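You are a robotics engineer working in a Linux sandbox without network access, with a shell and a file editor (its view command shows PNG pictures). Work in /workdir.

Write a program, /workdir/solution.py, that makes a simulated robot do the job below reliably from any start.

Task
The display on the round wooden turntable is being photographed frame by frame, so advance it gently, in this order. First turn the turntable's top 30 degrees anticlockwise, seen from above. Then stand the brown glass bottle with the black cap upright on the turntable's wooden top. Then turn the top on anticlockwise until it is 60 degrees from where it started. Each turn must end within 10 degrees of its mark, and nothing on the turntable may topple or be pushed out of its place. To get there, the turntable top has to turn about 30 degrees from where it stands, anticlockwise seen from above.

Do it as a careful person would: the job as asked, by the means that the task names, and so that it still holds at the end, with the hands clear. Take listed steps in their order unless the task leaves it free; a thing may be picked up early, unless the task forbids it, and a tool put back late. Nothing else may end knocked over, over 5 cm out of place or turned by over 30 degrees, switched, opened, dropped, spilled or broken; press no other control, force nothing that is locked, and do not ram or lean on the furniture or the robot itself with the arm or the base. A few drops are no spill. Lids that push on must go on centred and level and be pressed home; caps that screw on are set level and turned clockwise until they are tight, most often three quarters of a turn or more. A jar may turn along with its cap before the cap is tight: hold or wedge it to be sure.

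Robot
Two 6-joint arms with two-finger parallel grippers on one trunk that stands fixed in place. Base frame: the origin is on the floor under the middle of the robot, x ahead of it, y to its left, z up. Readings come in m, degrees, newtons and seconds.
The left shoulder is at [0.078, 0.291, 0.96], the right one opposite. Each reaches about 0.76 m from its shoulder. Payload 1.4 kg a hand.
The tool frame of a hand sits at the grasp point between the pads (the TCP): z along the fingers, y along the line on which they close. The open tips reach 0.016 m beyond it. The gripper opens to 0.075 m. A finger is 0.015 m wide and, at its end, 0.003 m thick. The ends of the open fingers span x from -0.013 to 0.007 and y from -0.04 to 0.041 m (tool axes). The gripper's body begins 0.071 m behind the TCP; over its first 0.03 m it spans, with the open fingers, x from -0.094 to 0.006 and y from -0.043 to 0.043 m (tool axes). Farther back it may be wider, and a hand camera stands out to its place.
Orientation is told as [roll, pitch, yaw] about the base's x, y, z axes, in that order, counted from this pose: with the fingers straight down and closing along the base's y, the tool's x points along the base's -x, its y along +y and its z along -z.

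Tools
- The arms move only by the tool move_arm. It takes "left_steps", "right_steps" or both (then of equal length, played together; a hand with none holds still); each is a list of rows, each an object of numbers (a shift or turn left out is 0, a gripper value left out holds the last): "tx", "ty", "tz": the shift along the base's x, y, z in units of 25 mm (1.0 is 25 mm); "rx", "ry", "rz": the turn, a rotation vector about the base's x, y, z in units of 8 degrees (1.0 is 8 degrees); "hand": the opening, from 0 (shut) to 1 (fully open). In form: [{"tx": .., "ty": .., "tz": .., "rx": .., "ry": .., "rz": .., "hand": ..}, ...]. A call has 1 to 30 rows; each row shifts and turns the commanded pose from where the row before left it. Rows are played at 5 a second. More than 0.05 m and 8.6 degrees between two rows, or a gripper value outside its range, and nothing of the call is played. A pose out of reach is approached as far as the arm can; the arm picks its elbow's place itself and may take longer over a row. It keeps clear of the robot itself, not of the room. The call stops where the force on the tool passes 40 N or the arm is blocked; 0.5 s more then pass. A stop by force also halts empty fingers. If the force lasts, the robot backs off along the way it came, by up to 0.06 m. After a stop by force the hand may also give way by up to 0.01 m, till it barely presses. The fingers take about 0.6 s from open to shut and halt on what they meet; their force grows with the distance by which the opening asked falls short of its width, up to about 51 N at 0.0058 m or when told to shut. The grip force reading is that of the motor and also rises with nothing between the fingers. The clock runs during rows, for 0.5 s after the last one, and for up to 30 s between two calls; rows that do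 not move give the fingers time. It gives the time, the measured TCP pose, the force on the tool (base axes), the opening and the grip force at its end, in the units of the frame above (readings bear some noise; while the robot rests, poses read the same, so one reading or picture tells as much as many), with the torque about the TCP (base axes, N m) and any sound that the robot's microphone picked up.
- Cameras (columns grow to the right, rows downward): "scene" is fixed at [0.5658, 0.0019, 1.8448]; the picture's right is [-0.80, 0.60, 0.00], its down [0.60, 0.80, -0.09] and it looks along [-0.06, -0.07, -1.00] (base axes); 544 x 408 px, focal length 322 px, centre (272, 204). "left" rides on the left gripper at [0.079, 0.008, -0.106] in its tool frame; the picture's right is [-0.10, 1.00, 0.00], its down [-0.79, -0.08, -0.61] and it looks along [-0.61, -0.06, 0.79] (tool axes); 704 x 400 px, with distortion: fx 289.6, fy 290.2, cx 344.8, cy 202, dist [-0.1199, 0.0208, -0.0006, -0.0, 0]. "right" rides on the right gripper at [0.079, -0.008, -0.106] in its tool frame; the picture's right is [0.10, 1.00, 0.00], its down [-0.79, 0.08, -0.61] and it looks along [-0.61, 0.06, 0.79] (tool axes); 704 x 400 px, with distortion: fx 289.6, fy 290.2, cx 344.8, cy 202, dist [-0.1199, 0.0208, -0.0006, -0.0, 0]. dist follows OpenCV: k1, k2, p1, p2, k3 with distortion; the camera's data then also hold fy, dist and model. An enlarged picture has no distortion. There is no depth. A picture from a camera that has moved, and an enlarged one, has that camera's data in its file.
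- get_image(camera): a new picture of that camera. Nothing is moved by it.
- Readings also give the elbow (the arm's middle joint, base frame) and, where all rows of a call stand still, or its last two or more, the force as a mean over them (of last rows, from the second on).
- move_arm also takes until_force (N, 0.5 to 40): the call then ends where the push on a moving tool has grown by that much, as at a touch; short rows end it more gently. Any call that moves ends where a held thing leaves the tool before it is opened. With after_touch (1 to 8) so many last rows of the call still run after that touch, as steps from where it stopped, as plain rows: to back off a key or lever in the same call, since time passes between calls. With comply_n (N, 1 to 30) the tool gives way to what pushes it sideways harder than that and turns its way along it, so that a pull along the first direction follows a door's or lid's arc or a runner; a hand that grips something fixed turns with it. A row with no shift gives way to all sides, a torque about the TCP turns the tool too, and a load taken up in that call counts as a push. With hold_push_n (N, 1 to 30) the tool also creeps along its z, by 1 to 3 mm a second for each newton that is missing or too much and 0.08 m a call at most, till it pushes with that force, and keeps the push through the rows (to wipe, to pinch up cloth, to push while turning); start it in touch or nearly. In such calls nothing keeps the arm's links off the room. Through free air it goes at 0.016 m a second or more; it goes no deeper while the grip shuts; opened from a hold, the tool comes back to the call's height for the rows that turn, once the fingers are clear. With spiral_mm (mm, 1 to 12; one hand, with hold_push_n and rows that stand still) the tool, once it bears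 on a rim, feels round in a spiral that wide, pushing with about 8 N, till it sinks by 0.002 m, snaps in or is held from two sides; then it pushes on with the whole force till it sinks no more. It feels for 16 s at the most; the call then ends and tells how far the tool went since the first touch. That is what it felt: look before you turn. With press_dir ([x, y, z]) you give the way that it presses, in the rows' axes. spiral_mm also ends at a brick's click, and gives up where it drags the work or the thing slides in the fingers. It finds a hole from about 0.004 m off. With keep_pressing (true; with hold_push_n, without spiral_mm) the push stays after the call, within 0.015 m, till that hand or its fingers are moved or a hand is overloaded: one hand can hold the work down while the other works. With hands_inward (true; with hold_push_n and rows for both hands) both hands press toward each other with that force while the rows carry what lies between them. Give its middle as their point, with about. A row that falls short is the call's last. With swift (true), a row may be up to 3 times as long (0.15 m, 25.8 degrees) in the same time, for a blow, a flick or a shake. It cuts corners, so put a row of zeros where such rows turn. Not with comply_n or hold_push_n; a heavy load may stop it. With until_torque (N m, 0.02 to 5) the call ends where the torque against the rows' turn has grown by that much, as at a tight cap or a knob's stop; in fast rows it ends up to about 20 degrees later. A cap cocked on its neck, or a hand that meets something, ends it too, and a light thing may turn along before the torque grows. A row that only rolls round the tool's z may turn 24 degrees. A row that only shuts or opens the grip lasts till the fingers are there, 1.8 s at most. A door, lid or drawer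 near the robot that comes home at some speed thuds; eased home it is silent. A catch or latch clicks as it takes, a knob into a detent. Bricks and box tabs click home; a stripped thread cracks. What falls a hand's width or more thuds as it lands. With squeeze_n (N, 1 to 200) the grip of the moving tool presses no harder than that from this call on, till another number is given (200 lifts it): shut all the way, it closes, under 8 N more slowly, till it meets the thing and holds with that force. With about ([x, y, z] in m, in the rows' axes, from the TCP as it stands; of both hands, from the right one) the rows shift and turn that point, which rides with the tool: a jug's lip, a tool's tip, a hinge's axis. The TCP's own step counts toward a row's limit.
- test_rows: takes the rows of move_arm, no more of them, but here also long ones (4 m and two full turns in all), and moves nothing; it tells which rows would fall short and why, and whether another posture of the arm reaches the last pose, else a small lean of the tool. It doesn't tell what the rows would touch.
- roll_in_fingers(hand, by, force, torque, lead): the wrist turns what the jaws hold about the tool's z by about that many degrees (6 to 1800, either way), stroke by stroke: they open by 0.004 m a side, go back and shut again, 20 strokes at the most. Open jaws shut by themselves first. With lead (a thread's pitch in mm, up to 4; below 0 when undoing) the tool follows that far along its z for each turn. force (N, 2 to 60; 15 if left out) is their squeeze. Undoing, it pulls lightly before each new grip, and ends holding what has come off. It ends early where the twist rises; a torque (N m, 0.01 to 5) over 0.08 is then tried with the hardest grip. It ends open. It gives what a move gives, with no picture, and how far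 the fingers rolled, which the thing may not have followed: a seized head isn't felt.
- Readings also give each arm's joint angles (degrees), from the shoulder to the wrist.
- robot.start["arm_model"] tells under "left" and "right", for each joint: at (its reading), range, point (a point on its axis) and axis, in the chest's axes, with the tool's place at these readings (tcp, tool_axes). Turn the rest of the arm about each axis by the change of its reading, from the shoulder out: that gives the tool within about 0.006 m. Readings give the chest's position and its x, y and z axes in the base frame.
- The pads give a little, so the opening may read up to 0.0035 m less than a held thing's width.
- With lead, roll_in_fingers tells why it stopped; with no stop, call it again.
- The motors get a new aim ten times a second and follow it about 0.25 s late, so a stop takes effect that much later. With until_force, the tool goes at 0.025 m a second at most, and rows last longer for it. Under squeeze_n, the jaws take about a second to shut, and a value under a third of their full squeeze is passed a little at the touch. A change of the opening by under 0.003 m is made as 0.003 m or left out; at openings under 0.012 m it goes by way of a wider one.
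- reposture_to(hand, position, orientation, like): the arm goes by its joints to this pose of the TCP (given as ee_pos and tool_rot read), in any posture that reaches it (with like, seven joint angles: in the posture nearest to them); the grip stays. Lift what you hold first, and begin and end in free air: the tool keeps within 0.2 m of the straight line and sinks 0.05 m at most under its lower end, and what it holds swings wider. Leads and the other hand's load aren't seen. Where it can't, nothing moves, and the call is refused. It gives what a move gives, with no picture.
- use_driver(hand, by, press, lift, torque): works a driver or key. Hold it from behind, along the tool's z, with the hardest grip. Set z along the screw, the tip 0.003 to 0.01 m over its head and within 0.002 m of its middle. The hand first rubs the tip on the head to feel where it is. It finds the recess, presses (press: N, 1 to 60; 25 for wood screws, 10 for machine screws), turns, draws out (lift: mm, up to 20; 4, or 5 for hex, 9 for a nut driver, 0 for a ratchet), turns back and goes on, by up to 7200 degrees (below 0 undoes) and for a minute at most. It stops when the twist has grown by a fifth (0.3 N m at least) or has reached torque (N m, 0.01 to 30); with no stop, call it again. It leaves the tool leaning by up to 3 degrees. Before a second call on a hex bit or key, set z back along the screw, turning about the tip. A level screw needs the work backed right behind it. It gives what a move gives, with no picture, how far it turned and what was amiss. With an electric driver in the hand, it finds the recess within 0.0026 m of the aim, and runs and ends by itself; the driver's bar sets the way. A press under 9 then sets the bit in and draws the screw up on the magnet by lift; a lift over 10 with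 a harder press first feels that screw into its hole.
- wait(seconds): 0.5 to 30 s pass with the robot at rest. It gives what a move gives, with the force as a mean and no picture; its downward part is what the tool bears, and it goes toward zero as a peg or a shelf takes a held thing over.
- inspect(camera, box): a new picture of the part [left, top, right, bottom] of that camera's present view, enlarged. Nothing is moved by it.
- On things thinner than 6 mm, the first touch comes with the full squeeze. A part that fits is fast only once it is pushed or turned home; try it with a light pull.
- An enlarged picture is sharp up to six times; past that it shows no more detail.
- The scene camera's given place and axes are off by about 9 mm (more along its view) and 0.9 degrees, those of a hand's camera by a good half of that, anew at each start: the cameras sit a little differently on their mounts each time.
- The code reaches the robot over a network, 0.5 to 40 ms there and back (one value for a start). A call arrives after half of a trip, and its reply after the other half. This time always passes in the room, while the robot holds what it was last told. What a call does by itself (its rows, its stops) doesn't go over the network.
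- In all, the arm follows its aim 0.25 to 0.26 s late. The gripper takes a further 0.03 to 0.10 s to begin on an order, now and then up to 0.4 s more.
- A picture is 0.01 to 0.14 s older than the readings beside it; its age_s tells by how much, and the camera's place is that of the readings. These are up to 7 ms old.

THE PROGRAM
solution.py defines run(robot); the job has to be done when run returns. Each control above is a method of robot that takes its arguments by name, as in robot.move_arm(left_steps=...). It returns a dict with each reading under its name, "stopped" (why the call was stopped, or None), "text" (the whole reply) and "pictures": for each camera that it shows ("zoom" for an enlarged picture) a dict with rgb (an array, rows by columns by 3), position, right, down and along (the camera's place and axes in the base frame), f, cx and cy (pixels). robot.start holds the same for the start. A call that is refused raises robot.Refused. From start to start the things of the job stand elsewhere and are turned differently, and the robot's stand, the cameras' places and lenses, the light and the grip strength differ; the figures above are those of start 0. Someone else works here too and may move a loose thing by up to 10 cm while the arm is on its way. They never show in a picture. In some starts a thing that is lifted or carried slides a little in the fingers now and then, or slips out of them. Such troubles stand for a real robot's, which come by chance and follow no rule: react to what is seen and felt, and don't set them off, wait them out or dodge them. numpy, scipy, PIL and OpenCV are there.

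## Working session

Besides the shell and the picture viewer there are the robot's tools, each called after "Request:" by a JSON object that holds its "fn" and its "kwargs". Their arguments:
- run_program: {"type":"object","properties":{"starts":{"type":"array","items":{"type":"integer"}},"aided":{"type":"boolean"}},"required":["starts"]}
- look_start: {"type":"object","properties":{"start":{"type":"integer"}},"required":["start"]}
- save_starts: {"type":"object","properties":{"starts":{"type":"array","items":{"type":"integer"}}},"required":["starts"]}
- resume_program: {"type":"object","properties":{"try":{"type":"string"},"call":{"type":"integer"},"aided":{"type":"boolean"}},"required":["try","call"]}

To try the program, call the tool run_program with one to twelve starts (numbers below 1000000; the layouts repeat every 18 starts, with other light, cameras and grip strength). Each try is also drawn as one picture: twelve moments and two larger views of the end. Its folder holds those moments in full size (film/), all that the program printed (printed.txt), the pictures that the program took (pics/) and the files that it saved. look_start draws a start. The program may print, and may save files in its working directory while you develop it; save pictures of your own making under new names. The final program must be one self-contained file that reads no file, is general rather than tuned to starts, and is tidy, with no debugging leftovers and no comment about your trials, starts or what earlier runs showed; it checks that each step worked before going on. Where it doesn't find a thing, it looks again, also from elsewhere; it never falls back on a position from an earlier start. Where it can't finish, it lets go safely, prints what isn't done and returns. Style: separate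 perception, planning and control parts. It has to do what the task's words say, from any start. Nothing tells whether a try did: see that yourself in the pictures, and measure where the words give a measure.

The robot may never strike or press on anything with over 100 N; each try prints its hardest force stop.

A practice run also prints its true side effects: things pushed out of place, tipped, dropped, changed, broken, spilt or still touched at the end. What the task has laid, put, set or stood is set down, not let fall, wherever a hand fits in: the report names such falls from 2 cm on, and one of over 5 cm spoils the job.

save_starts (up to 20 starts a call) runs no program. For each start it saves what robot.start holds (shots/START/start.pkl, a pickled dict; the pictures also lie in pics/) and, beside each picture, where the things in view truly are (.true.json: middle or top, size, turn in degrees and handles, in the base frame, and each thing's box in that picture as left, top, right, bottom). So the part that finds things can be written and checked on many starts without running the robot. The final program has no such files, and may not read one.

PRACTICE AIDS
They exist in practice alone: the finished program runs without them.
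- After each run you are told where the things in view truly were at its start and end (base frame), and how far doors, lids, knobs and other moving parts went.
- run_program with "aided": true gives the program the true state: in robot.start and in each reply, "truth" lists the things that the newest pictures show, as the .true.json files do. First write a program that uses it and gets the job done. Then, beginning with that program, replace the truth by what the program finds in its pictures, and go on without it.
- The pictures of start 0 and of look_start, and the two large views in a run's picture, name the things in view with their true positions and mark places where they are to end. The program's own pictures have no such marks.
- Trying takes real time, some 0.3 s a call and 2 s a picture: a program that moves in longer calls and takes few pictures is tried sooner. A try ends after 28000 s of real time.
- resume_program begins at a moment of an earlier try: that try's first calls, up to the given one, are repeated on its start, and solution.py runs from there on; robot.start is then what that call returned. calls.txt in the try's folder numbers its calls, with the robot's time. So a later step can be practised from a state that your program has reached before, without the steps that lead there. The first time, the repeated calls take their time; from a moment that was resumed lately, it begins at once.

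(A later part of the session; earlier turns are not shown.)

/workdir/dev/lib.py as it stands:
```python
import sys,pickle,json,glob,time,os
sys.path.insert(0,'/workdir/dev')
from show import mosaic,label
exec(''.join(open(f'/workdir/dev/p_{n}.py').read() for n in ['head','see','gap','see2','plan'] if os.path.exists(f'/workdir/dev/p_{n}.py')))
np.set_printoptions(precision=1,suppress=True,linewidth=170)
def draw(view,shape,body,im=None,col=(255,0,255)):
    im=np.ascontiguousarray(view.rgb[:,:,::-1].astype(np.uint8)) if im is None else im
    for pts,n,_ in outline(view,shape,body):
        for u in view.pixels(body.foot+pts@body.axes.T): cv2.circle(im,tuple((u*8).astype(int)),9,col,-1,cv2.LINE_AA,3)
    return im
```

Request:
{"fn": "run_program", "kwargs": {"starts": [114,115,116,117,118,119]}}

```text
start 114: the program ran to its end; ended at 135 s after 77 calls; force stops 0; side effects: none; picture: runs/029_start114/film.png
truly, at the start (base frame, m): turntable top middle [0.712, -0.019, 0.767], turned to 155.0 degrees (shut 0.0, open 360.0); lemon fragrance bottle middle [0.434, 0.136, 0.79], turned 14.0 degrees; fragrance bottle cap middle [0.434, 0.136, 0.836], turned 14.0 degrees; number four scale power button middle [0.389, -0.388, 0.761], slid to -0.0 (shut 0.0, open 0.001); number four scale tare button middle [0.389, -0.323, 0.761], slid to -0.0 (shut 0.0, open 0.001); number four thermometer middle [0.495, -0.564, 0.851], turned -38.0 degrees; probe cover middle [0.459, 0.399, 0.942], turned 170.0 degrees; glass measuring jug middle [0.46, -0.561, 0.811], turned 54.0 degrees; glass measuring jug middle [0.468, 0.313, 0.811], turned -14.0 degrees; number two thermometer middle [0.478, 0.337, 0.852], turned 170.0 degrees; number four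 scale middle [0.457, -0.355, 0.75], turned -90.0 degrees; laminated work mat middle [0.475, -0.443, 0.74], turned -91.0 degrees; checked cloth middle [0.219, -0.515, 0.682], its own corners [[0.302, -0.648, 0.587], [0.294, -0.372, 0.589], [0.199, -0.394, 0.552], [0.214, -0.646, 0.557]], 24% lying open; number four cork trivet middle [0.478, -0.535, 0.745], turned 20.0 degrees; number two cork trivet middle [0.496, 0.321, 0.745], turned -80.0 degrees; candle glass middle [0.587, -0.42, 0.786], turned -60.0 degrees
truly, at the end (base frame, m): turntable top middle [0.712, -0.019, 0.767], turned to 214.5 degrees (shut 0.0, open 360.0); lemon fragrance bottle middle [0.579, -0.098, 0.826], turned 61.0 degrees; number two scale power button middle [0.378, 0.469, 0.761], slid to -0.0 (shut 0.0, open 0.001); number two scale tare button middle [0.38, 0.534, 0.761], slid to -0.0 (shut 0.0, open 0.001); checked cloth middle [0.219, -0.515, 0.682], its own corners [[0.302, -0.648, 0.587], [0.294, -0.372, 0.589], [0.199, -0.394, 0.552], [0.214, -0.646, 0.557]], 24% lying open; number four scale power button middle [0.389, -0.388, 0.761], slid to -0.0 (shut 0.0, open 0.001); number four thermometer middle [0.495, -0.564, 0.851], turned -38.0 degrees; glass measuring jug middle [0.46, -0.561, 0.811], turned 54.0 degrees; candle wick middle [0.465, -0.552, 0.798], turned 123.0 degrees; number four scale tare button middle [0.389, -0.323, 0.761], slid to -0.0 (shut 0.0, open 0.001); number two scale middle [0.447, 0.499, 0.75], turned -92.0 degrees; rose candle middle [0.385, 0.705, 0.786], turned -155.0 degrees; probe cover middle [0.546, -0.603, 0.941], turned -38.0 degrees; number four cork trivet middle [0.478, -0.535, 0.745], turned 20.0 degrees; number four scale middle [0.457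, -0.355, 0.75], turned -90.0 degrees; laminated work mat middle [0.475, -0.443, 0.74], turned -91.0 degrees
truly, parts that move: turntable top turns from 0 (shut) to 360 (open) degrees: 155 at the start, 155 to 214.5 on the way, 214.5 at the end; number four scale power button slides from 0 (shut) to 1 (open) mm: -0 at the start, -0 to -0 on the way, -0 at the end; number four scale tare button slides from 0 (shut) to 1 (open) mm: -0 at the start, -0 to -0 on the way, -0 at the end; number two scale power button slides from 0 (shut) to 1 (open) mm: -0 at the start, -0 to -0 on the way, -0 at the end; number two scale tare button slides from 0 (shut) to 1 (open) mm: -0 at the start, -0 to -0 on the way, -0 at the end; spray trigger turns from 0 (shut) to 22 (open) degrees: -0 at the start, -0 to -0 on the way, -0 at the end
  c7 surv 0.0 None [-277,152,-36] None e105 f5
   right 205.0 30.0 10.5 35.0 1.0
  c16 bear True [0,1,-3]
  c25 surv 32.0 None [-277,152,-36] None e72 f9
   left 45.0 -22.2 -2.1 -177 11.1
  c54 bear True [3,-4,-3]
  c61 surv 32.0 None [-153,-10,0] None e56 f17
   left 125.0 28.0 -11.5 35.0 2.0
  c69 bear True [4,-1,0]
  c77 surv 59.5 None [-132,-80,0] None e60 f9
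Done: the top stands at 59.5 degrees with the bottle on it.

start 115: the program ran to its end; ended at 139 s after 81 calls; force stops 0; side effects: none; picture: runs/029_start115/film.png
truly, at the start (base frame, m): turntable top middle [0.662, -0.069, 0.767], turned to 155.0 degrees (shut 0.0, open 360.0); lemon fragrance bottle middle [0.43, -0.089, 0.79], turned 57.0 degrees; fragrance bottle cap middle [0.43, -0.089, 0.836], turned 57.0 degrees; dropper cap middle [0.564, -0.059, 0.855], turned -67.0 degrees; number four scale tare button middle [0.34, -0.373, 0.761], slid to -0.0 (shut 0.0, open 0.001); dye bottle middle [0.564, -0.059, 0.82], turned -67.0 degrees; dropper cap middle [0.625, -0.15, 0.855], turned -39.0 degrees; number four scale middle [0.408, -0.405, 0.75], turned -90.0 degrees; dye bottle middle [0.625, -0.15, 0.82], turned -39.0 degrees; probe cover middle [0.409, 0.349, 0.942], turned 170.0 degrees; wax leaf middle [0.621, -0.088, 0.815], turned 145.0 degrees; number four scale power button middle [0.34, -0.438, 0.761], slid to -0.0 (shut 0.0, open 0.001); candle wick middle [0.423, 0.26, 0.805], turned 112.0 degrees; wax succulent middle [0.621, -0.057, 0.819], turned -116.0 degrees; number two thermometer middle [0.428, 0.287, 0.852], turned 170.0 degrees; glass measuring jug middle [0.418, 0.264, 0.811], turned -14.0 degrees
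truly, at the end (base frame, m): turntable top middle [0.662, -0.069, 0.767], turned to 216.2 degrees (shut 0.0, open 360.0); lemon fragrance bottle middle [0.527, -0.146, 0.826], turned 70.0 degrees; probe cover middle [0.409, 0.349, 0.942], turned 170.0 degrees; number two scale tare button middle [0.329, 0.484, 0.761], slid to -0.0 (shut 0.0, open 0.001); number four scale power button middle [0.34, -0.438, 0.761], slid to -0.0 (shut 0.0, open 0.001); number two scale power button middle [0.328, 0.419, 0.761], slid to -0.0 (shut 0.0, open 0.001); number four scale tare button middle [0.34, -0.373, 0.761], slid to -0.0 (shut 0.0, open 0.001); rose candle middle [0.335, 0.655, 0.786], turned -155.0 degrees; number four thermometer middle [0.446, -0.613, 0.851], turned -38.0 degrees; glass measuring jug middle [0.411, -0.611, 0.811], turned 54.0 degrees; checked cloth middle [0.169, -0.565, 0.682], its own corners [[0.252, -0.698, 0.587], [0.244, -0.422, 0.589], [0.149, -0.444, 0.552], [0.164, -0.696, 0.557]], 24% lying open; number two scale middle [0.397, 0.45, 0.75], turned -91.0 degrees; number four scale middle [0.408, -0.405, 0.75], turned -90.0 degrees; probe cover middle [0.497, -0.653, 0.941], turned -38.0 degrees; laminated work mat middle [0.425, -0.493, 0.74], turned -91.0 degrees; tealight middle [0.4, 0.63, 0.751], turned -180.0 degrees
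truly, parts that move: turntable top turns from 0 (shut) to 360 (open) degrees: 155 at the start, 155 to 216.6 on the way, 216.2 at the end; number four scale tare button slides from 0 (shut) to 1 (open) mm: -0 at the start, -0 to -0 on the way, -0 at the end; number four scale power button slides from 0 (shut) to 1 (open) mm: -0 at the start, -0 to -0 on the way, -0 at the end; number two scale tare button slides from 0 (shut) to 1 (open) mm: -0 at the start, -0 to -0 on the way, -0 at the end; number two scale power button slides from 0 (shut) to 1 (open) mm: -0 at the start, -0 to -0 on the way, -0 at the end; spray trigger turns from 0 (shut) to 22 (open) degrees: -0 at the start, -0 to -0 on the way, -0 at the end
  c6 surv 0.0 None [-230,-18,-36] None e105 f2
   right 210.0 30.0 22.9 35.0 0.9
  c15 bear True [9,3,6]
  c24 surv 31.5 None [-230,-18,-36] None e82 f10
   right 45.0 14.7 -2.9 180 7.2
  c56 bear True [0,2,-5]
  c63 surv 31.0 None [-154,3,0] None e92 f7
   right 225.0 29.0 10.4 35.0 1.6
  c72 bear True [6,2,2]
  c81 surv 61.0 None [-134,-75,0] None e69 f10
Done: the top stands at 61.0 degrees with the bottle on it.

start 116: the program ran to its end; ended at 145 s after 83 calls; force stops 0; side effects: none; picture: runs/029_start116/film.png
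truly, at the start (base frame, m): turntable top middle [0.762, -0.069, 0.767], turned to 155.0 degrees (shut 0.0, open 360.0); lemon fragrance bottle middle [0.529, 0.053, 0.79], turned -52.0 degrees; wooden turntable top [0.762, -0.069, 0.776], turned -25.0 degrees; fragrance bottle cap middle [0.529, 0.053, 0.836], turned -52.0 degrees; probe cover middle [0.509, 0.349, 0.942], turned 170.0 degrees; candle wick middle [0.523, 0.26, 0.805], turned 112.0 degrees; glass measuring jug middle [0.518, 0.263, 0.811], turned -14.0 degrees; number two thermometer middle [0.528, 0.287, 0.852], turned 170.0 degrees; number four scale tare button middle [0.439, -0.373, 0.761], slid to -0.0 (shut 0.0, open 0.001); number two cork trivet middle [0.546, 0.271, 0.745], turned -80.0 degrees; number four scale power button middle [0.439, -0.438, 0.761], slid to -0.0 (shut 0.0, open 0.001); dropper cap middle [0.664, -0.06, 0.855], turned -67.0 degrees; number two scale power button middle [0.428, 0.419, 0.761], slid to -0.0 (shut 0.0, open 0.001); number four scale middle [0.507, -0.405, 0.75], turned -90.0 degrees; dye bottle middle [0.664, -0.06, 0.82], turned -67.0 degrees; laminated work mat middle [0.542, 0.37, 0.74], turned -90.0 degrees
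truly, at the end (base frame, m): turntable top middle [0.762, -0.069, 0.767], turned to 216.7 degrees (shut 0.0, open 360.0); lemon fragrance bottle middle [0.714, -0.218, 0.826], turned -30.0 degrees; wooden turntable top [0.762, -0.069, 0.776], turned 37.0 degrees; checked cloth middle [0.269, -0.565, 0.682], its own corners [[0.352, -0.698, 0.587], [0.344, -0.422, 0.589], [0.249, -0.444, 0.552], [0.264, -0.696, 0.557]], 24% lying open; number two scale tare button middle [0.43, 0.484, 0.761], slid to -0.0 (shut 0.0, open 0.001); probe cover middle [0.509, 0.349, 0.942], turned 170.0 degrees; number two scale power button middle [0.428, 0.419, 0.761], slid to -0.0 (shut 0.0, open 0.001); number four scale power button middle [0.439, -0.438, 0.761], slid to -0.0 (shut 0.0, open 0.001); rose candle middle [0.435, 0.655, 0.786], turned -155.0 degrees; number four scale tare button middle [0.439, -0.373, 0.761], slid to -0.0 (shut 0.0, open 0.001); number four thermometer middle [0.545, -0.614, 0.851], turned -38.0 degrees; glass measuring jug middle [0.51, -0.611, 0.811], turned 54.0 degrees; number two scale middle [0.497, 0.449, 0.75], turned -92.0 degrees; number four scale middle [0.507, -0.405, 0.75], turned -90.0 degrees
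truly, parts that move: turntable top turns from 0 (shut) to 360 (open) degrees: 155 at the start, 155 to 217.9 on the way, 216.7 at the end; number four scale tare button slides from 0 (shut) to 1 (open) mm: -0 at the start, -0 to -0 on the way, -0 at the end; number four scale power button slides from 0 (shut) to 1 (open) mm: -0 at the start, -0 to -0 on the way, -0 at the end; number two scale power button slides from 0 (shut) to 1 (open) mm: -0 at the start, -0 to -0 on the way, -0 at the end; number two scale tare button slides from 0 (shut) to 1 (open) mm: -0 at the start, -0 to -0 on the way, -0 at the end
  c5 surv 0.0 None [-234,116,-36] None e105 f2
   right 195.0 30.0 -4.3 35.0 3.2
  c13 bear True [5,3,5]
  c23 surv 33.0 None [-234,116,-36] None e53 f10
   right 45.0 37.2 42.8 -135 15.4
  c57 bear True [-1,-2,-7]
  c64 surv 33.0 None [-112,-110,0] None e50 f12
   right 185.0 27.0 19.5 35.0 2.5
  c73 bear True [6,3,5]
  c83 surv 61.5 None [-45,-150,0] None e64 f10
Done: the top stands at 61.5 degrees with the bottle on it.

start 117: the program ran to its end; ended at 145 s after 81 calls; force stops 0; side effects: none; picture: runs/029_start117/film.png
truly, at the start (base frame, m): turntable top middle [0.762, -0.069, 0.767], turned to 155.0 degrees (shut 0.0, open 360.0); lemon fragrance bottle middle [0.421, 0.082, 0.79], turned 146.0 degrees; wooden turntable top [0.762, -0.069, 0.776], turned -25.0 degrees; fragrance bottle cap middle [0.421, 0.082, 0.836], turned 146.0 degrees; candle wick middle [0.523, 0.26, 0.805], turned 112.0 degrees; glass measuring jug middle [0.518, 0.264, 0.811], turned -14.0 degrees; number two thermometer middle [0.528, 0.287, 0.852], turned 170.0 degrees; number two cork trivet middle [0.546, 0.271, 0.745], turned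 -80.0 degrees; number two scale power button middle [0.428, 0.419, 0.761], slid to -0.0 (shut 0.0, open 0.001); number four scale tare button middle [0.44, -0.373, 0.761], slid to -0.0 (shut 0.0, open 0.001); laminated work mat middle [0.542, 0.37, 0.74], turned -90.0 degrees; number two scale tare button middle [0.429, 0.484, 0.761], slid to -0.0 (shut 0.0, open 0.001); number two scale middle [0.497, 0.45, 0.75], turned -91.0 degrees; number four scale power button middle [0.44, -0.438, 0.761], slid to -0.0 (shut 0.0, open 0.001); dropper cap middle [0.664, -0.059, 0.855], turned -67.0 degrees; plastic beaker middle [0.611, 0.394, 0.772], turned -5.0 degrees
truly, at the end (base frame, m): turntable top middle [0.762, -0.069, 0.767], turned to 215.4 degrees (shut 0.0, open 360.0); lemon fragrance bottle middle [0.712, -0.215, 0.826], turned 172.0 degrees; number two scale tare button middle [0.429, 0.484, 0.761], slid to -0.0 (shut 0.0, open 0.001); number two scale power button middle [0.428, 0.419, 0.761], slid to -0.0 (shut 0.0, open 0.001); checked cloth middle [0.269, -0.565, 0.682], its own corners [[0.352, -0.698, 0.587], [0.344, -0.422, 0.589], [0.249, -0.444, 0.552], [0.264, -0.696, 0.557]], 24% lying open; number four scale power button middle [0.44, -0.438, 0.761], slid to -0.0 (shut 0.0, open 0.001); number four scale tare button middle [0.44, -0.373, 0.761], slid to -0.0 (shut 0.0, open 0.001); rose candle middle [0.435, 0.655, 0.786], turned -155.0 degrees; number two scale middle [0.497, 0.45, 0.75], turned -91.0 degrees; number four thermometer middle [0.546, -0.613, 0.851], turned -38.0 degrees; glass measuring jug middle [0.511, -0.611, 0.811], turned 54.0 degrees; number four scale middle [0.508, -0.405, 0.75], turned -90.0 degrees; laminated work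 mat middle [0.525, -0.493, 0.74], turned -91.0 degrees
truly, parts that move: turntable top turns from 0 (shut) to 360 (open) degrees: 155 at the start, 155 to 215.8 on the way, 215.4 at the end; number two scale power button slides from 0 (shut) to 1 (open) mm: -0 at the start, -0 to -0 on the way, -0 at the end; number four scale tare button slides from 0 (shut) to 1 (open) mm: -0 at the start, -0 to -0 on the way, -0 at the end; number two scale tare button slides from 0 (shut) to 1 (open) mm: -0 at the start, -0 to -0 on the way, -0 at the end; number four scale power button slides from 0 (shut) to 1 (open) mm: -0 at the start, -0 to -0 on the way, -0 at the end; spray trigger turns from 0 (shut) to 22 (open) degrees: -0 at the start, -0 to -0 on the way, -0 at the end
  c5 surv 0.0 None [-340,146,-36] None e104 f7
   right 200.0 30.0 4.7 35.0 1.8
  c15 bear True [2,1,-1]
  c23 surv 29.0 None [-340,146,-36] None e53 f12
   right 45.0 47.7 43.8 -138 13.6
  c55 bear True [1,-2,-7]
  c62 surv 29.5 None [-113,-101,0] None e55 f15
   right 180.0 30.5 21.4 35.0 1.9
  c71 bear True [2,2,-1]
  c81 surv 60.0 None [-46,-146,0] None e63 f10
Done: the top stands at 60.0 degrees with the bottle on it.

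start 118: the program ran to its end; ended at 131 s after 73 calls; force stops 0; side effects: none; picture: runs/029_start118/film.png
truly, at the start (base frame, m): turntable top middle [0.712, -0.119, 0.767], turned to 155.0 degrees (shut 0.0, open 360.0); lemon fragrance bottle middle [0.38, -0.073, 0.79], turned -68.0 degrees; wooden turntable top [0.712, -0.119, 0.776], turned -25.0 degrees; fragrance bottle cap middle [0.38, -0.073, 0.836], turned -68.0 degrees; probe cover middle [0.459, 0.299, 0.942], turned 170.0 degrees; candle wick middle [0.473, 0.21, 0.805], turned 112.0 degrees; glass measuring jug middle [0.468, 0.213, 0.811], turned -14.0 degrees; number two thermometer middle [0.478, 0.237, 0.852], turned 170.0 degrees; number four scale tare button middle [0.389, -0.423, 0.761], slid to -0.0 (shut 0.0, open 0.001); dropper cap middle [0.614, -0.11, 0.855], turned -67.0 degrees; dye bottle middle [0.614, -0.11, 0.82], turned -67.0 degrees; number two cork trivet middle [0.496, 0.221, 0.745], turned -80.0 degrees; number two scale power button middle [0.378, 0.369, 0.761], slid to -0.0 (shut 0.0, open 0.001); number four scale power button middle [0.389, -0.488, 0.761], slid to -0.0 (shut 0.0, open 0.001); number four scale middle [0.457, -0.455, 0.75], turned -90.0 degrees; dropper cap middle [0.675, -0.2, 0.855], turned -39.0 degrees
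truly, at the end (base frame, m): turntable top middle [0.712, -0.119, 0.767], turned to 216.7 degrees (shut 0.0, open 360.0); lemon fragrance bottle middle [0.583, -0.192, 0.826], turned -65.0 degrees; number four scale power button middle [0.389, -0.488, 0.761], slid to -0.0 (shut 0.0, open 0.001); number two scale tare button middle [0.38, 0.434, 0.761], slid to -0.0 (shut 0.0, open 0.001); rose candle middle [0.385, 0.605, 0.786], turned -155.0 degrees; number four scale tare button middle [0.389, -0.423, 0.761], slid to -0.0 (shut 0.0, open 0.001); probe cover middle [0.459, 0.299, 0.942], turned 170.0 degrees; number two scale power button middle [0.378, 0.369, 0.761], slid to -0.0 (shut 0.0, open 0.001); checked cloth middle [0.219, -0.615, 0.682], its own corners [[0.302, -0.748, 0.587], [0.294, -0.472, 0.589], [0.199, -0.494, 0.552], [0.214, -0.746, 0.557]], 24% lying open; number four thermometer middle [0.495, -0.664, 0.851], turned -38.0 degrees; number four scale middle [0.457, -0.455, 0.75], turned -90.0 degrees; number two scale middle [0.447, 0.399, 0.75], turned -92.0 degrees; glass measuring jug middle [0.46, -0.661, 0.811], turned 54.0 degrees; tealight middle [0.45, 0.58, 0.751], turned 180.0 degrees; laminated work mat middle [0.475, -0.543, 0.74], turned -91.0 degrees; probe cover middle [0.546, -0.703, 0.941], turned -38.0 degrees
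truly, parts that move: turntable top turns from 0 (shut) to 360 (open) degrees: 155 at the start, 155 to 216.7 on the way, 216.7 at the end; number four scale tare button slides from 0 (shut) to 1 (open) mm: -0 at the start, -0 to -0 on the way, -0 at the end; number two scale power button slides from 0 (shut) to 1 (open) mm: -0 at the start, -0 to -0 on the way, -0 at the end; number four scale power button slides from 0 (shut) to 1 (open) mm: -0 at the start, -0 to -0 on the way, -0 at the end; number two scale tare button slides from 0 (shut) to 1 (open) mm: -0 at the start, -0 to -0 on the way, -0 at the end; spray trigger turns from 0 (shut) to 22 (open) degrees: -0 at the start, -0 to -0 on the way, -0 at the end
  c5 surv 0.0 None [-330,42,-36] None e105 f5
   right 205.0 30.0 5.6 35.0 0.9
  c14 bear True [2,1,-1]
  c23 surv 29.0 None [-330,42,-36] None e76 f9
   right 38.0 31.7 3.3 177 9.3
  c49 bear True [4,1,-1]
  c56 surv 29.5 None [-147,6,0] None e84 f8
   right 220.0 30.5 14.3 35.0 2.4
  c64 bear True [4,-1,-1]
  c73 surv 61.5 None [-127,-73,0] None e53 f12
Done: the top stands at 61.5 degrees with the bottle on it.

start 119: the program ran to its end; ended at 137 s after 83 calls; force stops 0; side effects: none; picture: runs/029_start119/film.png
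truly, at the start (base frame, m): turntable top middle [0.662, -0.069, 0.767], turned to 155.0 degrees (shut 0.0, open 360.0); lemon fragrance bottle middle [0.38, -0.025, 0.79], turned -48.0 degrees; probe cover middle [0.409, 0.349, 0.942], turned 170.0 degrees; number two thermometer middle [0.428, 0.287, 0.852], turned 170.0 degrees; fragrance bottle cap middle [0.38, -0.025, 0.836], turned -48.0 degrees; glass measuring jug middle [0.418, 0.263, 0.811], turned -14.0 degrees; candle wick middle [0.423, 0.26, 0.805], turned 112.0 degrees; number two cork trivet middle [0.446, 0.271, 0.745], turned -80.0 degrees; dropper cap middle [0.564, -0.06, 0.855], turned -67.0 degrees; number four scale tare button middle [0.339, -0.373, 0.761], slid to -0.0 (shut 0.0, open 0.001); dye bottle middle [0.564, -0.06, 0.82], turned -67.0 degrees; dropper cap middle [0.625, -0.15, 0.855], turned -39.0 degrees; number four scale middle [0.407, -0.405, 0.75], turned -90.0 degrees; dye bottle middle [0.625, -0.15, 0.82], turned -39.0 degrees; laminated work mat middle [0.442, 0.37, 0.74], turned -90.0 degrees; dropper cap middle [0.609, 0.034, 0.855], turned -130.0 degrees
truly, at the end (base frame, m): turntable top middle [0.662, -0.069, 0.767], turned to 217.3 degrees (shut 0.0, open 360.0); lemon fragrance bottle middle [0.528, -0.15, 0.826], turned -59.0 degrees; probe cover middle [0.409, 0.349, 0.942], turned 170.0 degrees; number two scale tare button middle [0.33, 0.484, 0.761], slid to -0.0 (shut 0.0, open 0.001); number four scale power button middle [0.339, -0.438, 0.761], slid to -0.0 (shut 0.0, open 0.001); number two scale power button middle [0.328, 0.419, 0.761], slid to -0.0 (shut 0.0, open 0.001); number four scale tare button middle [0.339, -0.373, 0.761], slid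 to -0.0 (shut 0.0, open 0.001); number four thermometer middle [0.445, -0.614, 0.851], turned -38.0 degrees; glass measuring jug middle [0.41, -0.611, 0.811], turned 54.0 degrees; checked cloth middle [0.169, -0.565, 0.682], its own corners [[0.252, -0.698, 0.587], [0.244, -0.422, 0.589], [0.149, -0.444, 0.552], [0.164, -0.696, 0.557]], 24% lying open; number two scale middle [0.397, 0.449, 0.75], turned -92.0 degrees; number four scale middle [0.407, -0.405, 0.75], turned -90.0 degrees; probe cover middle [0.496, -0.653, 0.941], turned -38.0 degrees; laminated work mat middle [0.425, -0.493, 0.74], turned -91.0 degrees; tealight middle [0.4, 0.63, 0.751], turned 180.0 degrees; number four cork trivet middle [0.428, -0.585, 0.745], turned 20.0 degrees
truly, parts that move: turntable top turns from 0 (shut) to 360 (open) degrees: 155 at the start, 155 to 217.3 on the way, 217.3 at the end; number four scale tare button slides from 0 (shut) to 1 (open) mm: -0 at the start, -0 to -0 on the way, -0 at the end; number two scale tare button slides from 0 (shut) to 1 (open) mm: -0 at the start, -0 to -0 on the way, -0 at the end; number four scale power button slides from 0 (shut) to 1 (open) mm: -0 at the start, -0 to -0 on the way, -0 at the end; number two scale power button slides from 0 (shut) to 1 (open) mm: -0 at the start, -0 to -0 on the way, -0 at the end; spray trigger turns from 0 (shut) to 22 (open) degrees: -0 at the start, -0 to -0 on the way, -0 at the end
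  c5 surv 0.0 None [-280,45,-36] None e105 f4
   right 210.0 30.0 23.3 35.0 0.8
  c15 bear True [0,0,1]
  c23 surv 30.5 None [-280,45,-36] None e86 f7
   right 45.0 40.7 -2.8 180 8.0
  c55 bear True [0,2,-1]
  c62 surv 30.5 None [-156,2,0] None e97 f7
   right 225.0 29.5 19.5 35.0 1.7
  c74 bear True [3,-1,1]
  c83 surv 62.5 None [-134,-80,0] None e68 f9
Done: the top stands at 62.5 degrees with the bottle on it.
```

View /workdir/runs/029_start116/film.png

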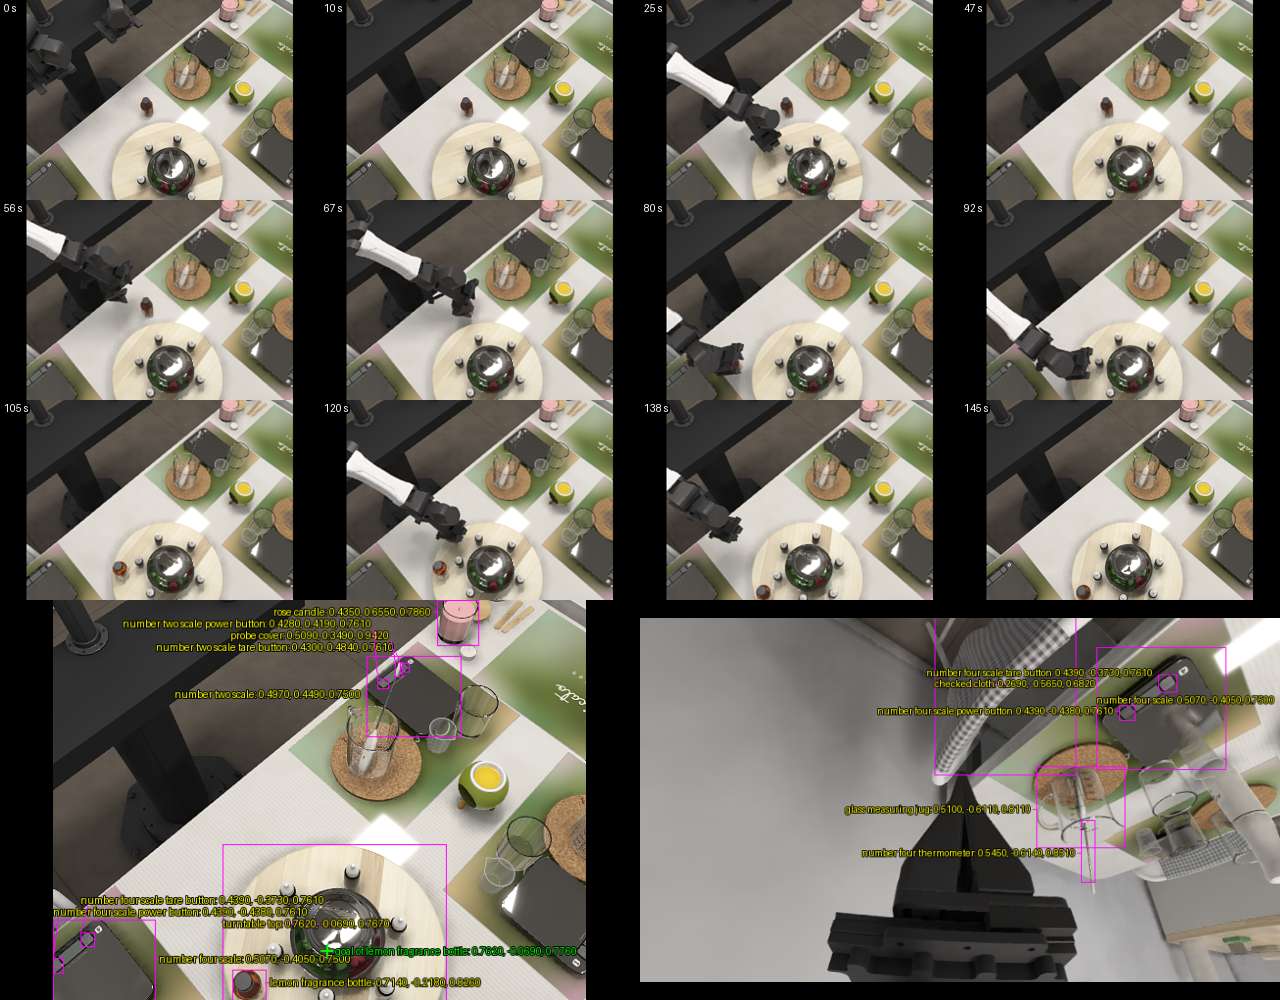

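```bash
cd /workdir; cat dev/t30.py; cat dev/t21.py; cat runs/029_start116/holds.txt; ls runs/029_start116 runs/029_start116/pics | head -60
```

```text
from lib import *
from t25 import worlds
ims=[]
for run in ('028_start2','028_start3'):
    L=pickle.load(open(f'runs/{run}/log.pkl','rb'));whole,v,f=worlds(run)[-1];s=L[-1]['state']
    C=[e for e in L if e['where'][1:]==['close_up','bottle_at']]
    O=Overhead(None);O.whole=whole;O.disc=Sighting(f)
    def close_up(p,half):
        w=min((View(e['pic']) for e in C[-6:]),key=lambda w:np.linalg.norm(w.pixels(p)-w.size/2));O.last=w;return w
    O.close_up=close_up;t=time.time();b=O.find_fallen()
    print(np.array(s['bottle']['centre'])*1000-np.array(s['top']['centre'])*1000,b and (b.point(.05)*1000,bearing(b.axes[:,2]),b.score),time.time()-t,[round(e['fits'][0]['score'],2) for e in C[-6:]])
    if b: ims.append(draw(O.last,BOTTLE,replace(b,foot=b.foot+f)))
mosaic(ims,2,'pics/a.png',1)
from lib import *
from multiprocessing import Pool
class Turned:
    def __init__(s,m,a): s.m,s.a=m,a
    def at(s,p): return s.m.at(spin(p,-s.a))
def work(n):
    st=pickle.load(open(f'shots/{n}/start.pkl','rb'));T={t['name']:t for t in json.load(open(f'shots/{n}/pics/000_scene.true.json'))['things']}
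    v=View(st['pictures']['scene']);c=np.array(T['turntable top']['centre']);c[2]=TOP_Z
    g=disc_candidates(v)[0];d=fit_outline(wood_view(v,g.foot),DISC,g,(0.015,0.015,0.015),searches=2)
    v0=View(pickle.load(open('shots/0/start.pkl','rb'))['pictures']['scene']);g=disc_candidates(v0)[0];d0=fit_outline(wood_view(v0,g.foot),DISC,g,(0.015,0.015,0.015),searches=2)
    D=Turned(display_map(v0,d0.foot),-45. if n==1 else 0.);b=np.array(T['lemon fragrance bottle']['centre'])-0.05*UP-c
    c=c+[float(os.environ.get('DX',0)),0,0];w=World(c,0.,D,clutter_map(v,d.foot),b);arms={k:ArmModel(st,k) for k in('left','right')};o=[str(n)];t0=time.time()
    for _ in range(6):
        mark=60 if w.bottle_rides() else 30
        if abs(mark-w.turned)>3:
            S=min(plan_strokes(w,arms,mark-w.turned),key=lambda s:s.cost,default=None)
            if S is None: o.append('NONE');break
            P=press_place(c,S.start+np.array([0,.5,1])*S.sweep);A=tool_axes([S.heading]*3,S.tilt)
            gap=min(w.clearance(P[i:i+1],A[:1],0,S.sweep*i/2)[0][0] for i in range(3))
            o.append(f'{S.side[0]}{S.start:.0f}+{S.sweep:.0f} t{S.tilt:.0f} c{S.cost:.1f} e{arms[S.side].solve(P,A)[0][:,2].min():.0f} g{1000*gap:.0f}')
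            w=replace(w,turned=w.turned+S.sweep,display=Turned(D,w.turned+S.sweep),bottle=spin(w.bottle,S.sweep) if w.bottle_rides() else w.bottle)
        elif not w.bottle_rides():
            S=min(plan_transfers(w,arms),key=lambda s:s.cost);A=tool_axes([S.grasp_heading,S.place_heading],S.tilt);P=np.array([grasp_place(c+x,a) for x,a in zip((w.bottle,S.spot),A)])
            o.append(f'T{S.side[0]} t{S.tilt:.0f} h{S.grasp_heading:.0f}>{S.place_heading:.0f} @{bearing(S.spot)%360:.0f} c{S.cost:.1f} e{arms[S.side].solve(P,A)[0][1,2]:.0f} room{1000*(w.display.at(S.spot[None])[0]-BOTTLE_RADIUS):.0f} g{(1000*w.clearance(P,A,.075,with_bottle=False)[0]).round().astype(int)}')
            w=replace(w,bottle=S.spot)
    return ' | '.join(o)+' %.0fs'%(time.time()-t0)
if __name__=='__main__': print('\n'.join(Pool(2).map(work,range(18))))
42 0.0442 [4,5,-5] -38.3 -1.9 0.42 None 
47 0.043 [4,4,-3] -41.8 -0.4 0.47 None 
53 0.043 [4,4,-1] -43.0 -0.0 0.50 None 
55 0.043 [4,5,-2] -43.0 -0.1 0.49 None 
runs/029_start116:
calls.txt
film
film.png
holds.txt
log.pkl
pics
printed.txt
solution.py

runs/029_start116/pics:
000_left.json
000_left.png
000_right.json
000_right.png
000_scene.json
000_scene.png
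004_scene.json
004_scene.png
005_zoom.json
005_zoom.png
006_zoom.json
006_zoom.png
010_right.json
010_right.png
011_zoom.json
011_zoom.png
027_scene.json
027_scene.png
028_zoom.json
028_zoom.png
029_zoom.json
029_zoom.png
033_right.json
033_right.png
040_right.json
040_right.png
044_right.json
044_right.png
051_right.json
051_right.png
058_right.json
058_right.png
065_right.json
065_right.png
067_right.json
067_right.png
077_scene.json
077_scene.png
078_zoom.json
078_zoom.png
079_zoom.json
079_zoom.png
083_right.json
083_right.png
084_zoom.json
084_zoom.png
100_scene.json
100_scene.png
101_zoom.json
```

```bash
cd /workdir; python3 dev/t30.py; cat dev/lib.py | head -40; cat dev/p_res.py; tail -22 runs/028_start2/printed.txt; grep -n "" runs/028_start2/calls.txt | sed -n 44,70p | cut -c1-150
```

```text
[-331.  -11.   -4.] (array([-326.8,   -8.4,  -12.5]), np.float64(-162.73049013622315), 0.3790455758571625) 1.3728888034820557 [0.24, 0.13, 0.14, 0.24, 0.14, 0.14]
[-283.   24.   -4.] (array([-280.4,   25.6,  -12.5]), np.float64(176.302977195531), 0.5832937955856323) 1.3211400508880615 [0.23, 0.18, 0.22, 0.23, 0.17, 0.17]
import sys,pickle,json,glob,time,os
sys.path.insert(0,'/workdir/dev')
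from show import mosaic,label
exec(''.join(open(f'/workdir/dev/p_{n}.py').read() for n in ['head','see','gap','see2','plan'] if os.path.exists(f'/workdir/dev/p_{n}.py')))
np.set_printoptions(precision=1,suppress=True,linewidth=170)
def draw(view,shape,body,im=None,col=(255,0,255)):
    im=np.ascontiguousarray(view.rgb[:,:,::-1].astype(np.uint8)) if im is None else im
    for pts,n,_ in outline(view,shape,body):
        for u in view.pixels(body.foot+pts@body.axes.T): cv2.circle(im,tuple((u*8).astype(int)),9,col,-1,cv2.LINE_AA,3)
    return im

def run(robot):
    st = pickle.load(open('/workdir/shots/1/start.pkl', 'rb')) if False else None
    spy = Spy(robot)
    hands = {}
    for side in ('left', 'right'):
        h = Hand.__new__(Hand); h.robot, h.side, h.reading = spy, side, robot.start
        h.model = ArmModel(START, side); h.aim, h.aim_axes = h.place, h.axes; hands[side] = h
    job = Job.__new__(Job); job.hands = hands; job.arms = {k: h.model for k, h in hands.items()}; job.overhead = Overhead(spy)
    job.survey()
    for s in STROKES:
        if len(s) == 5: job.attempt(job.drag, [Stroke(*s, 0.0)])
        else: job.attempt(job.transfer, [Transfer(*s[:4], SPOT_RADIUS * level(s[4]), 0.0)])
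    print([_mm(h.place - h.aim) for h in hands.values()])
  c6 surv 0.0 155.0 [-253,49,-36] [-255,48,23]0 e104 f2
   right 205.0 30.0 1.3 35.0 1.0
  c14 bear True [3,1,0]
  c23 surv 32.0 186.8 [-253,49,-36] [-255,48,23]0 e69 f9
   right 45.0 32.9 8.5 177 8.9
  FAULT ('rise', 1, 1)
  width 0.0
This step is begun anew: fault
  c81 surv 32.0 186.8 None [-331,-11,-4]91 e97 f6
Not done: standing the bottle on the top; turning the top to 60 degrees (the bottle can't be found standing).
44:44 74.7 s move_arm
45:45 76.8 s move_arm
46:46 82.4 s move_arm
47:47 82.4 s get_image
48:48 82.5 s inspect
49:49 84.0 s inspect
50:50 84.2 s inspect
51:51 84.4 s inspect
52:52 86.4 s move_arm
53:53 88.2 s move_arm
54:54 88.2 s get_image
55:55 88.3 s inspect
56:56 90.0 s inspect
57:57 90.2 s inspect
58:58 90.4 s inspect
59:59 93.5 s move_arm
60:60 96.5 s move_arm
61:61 96.5 s get_image
62:62 96.6 s inspect
63:63 98.2 s inspect
64:64 98.4 s inspect
65:65 98.6 s inspect
66:66 100.9 s move_arm
67:67 103.1 s move_arm
68:68 107.4 s move_arm
69:69 107.4 s get_image
70:70 112.4 s move_arm
```

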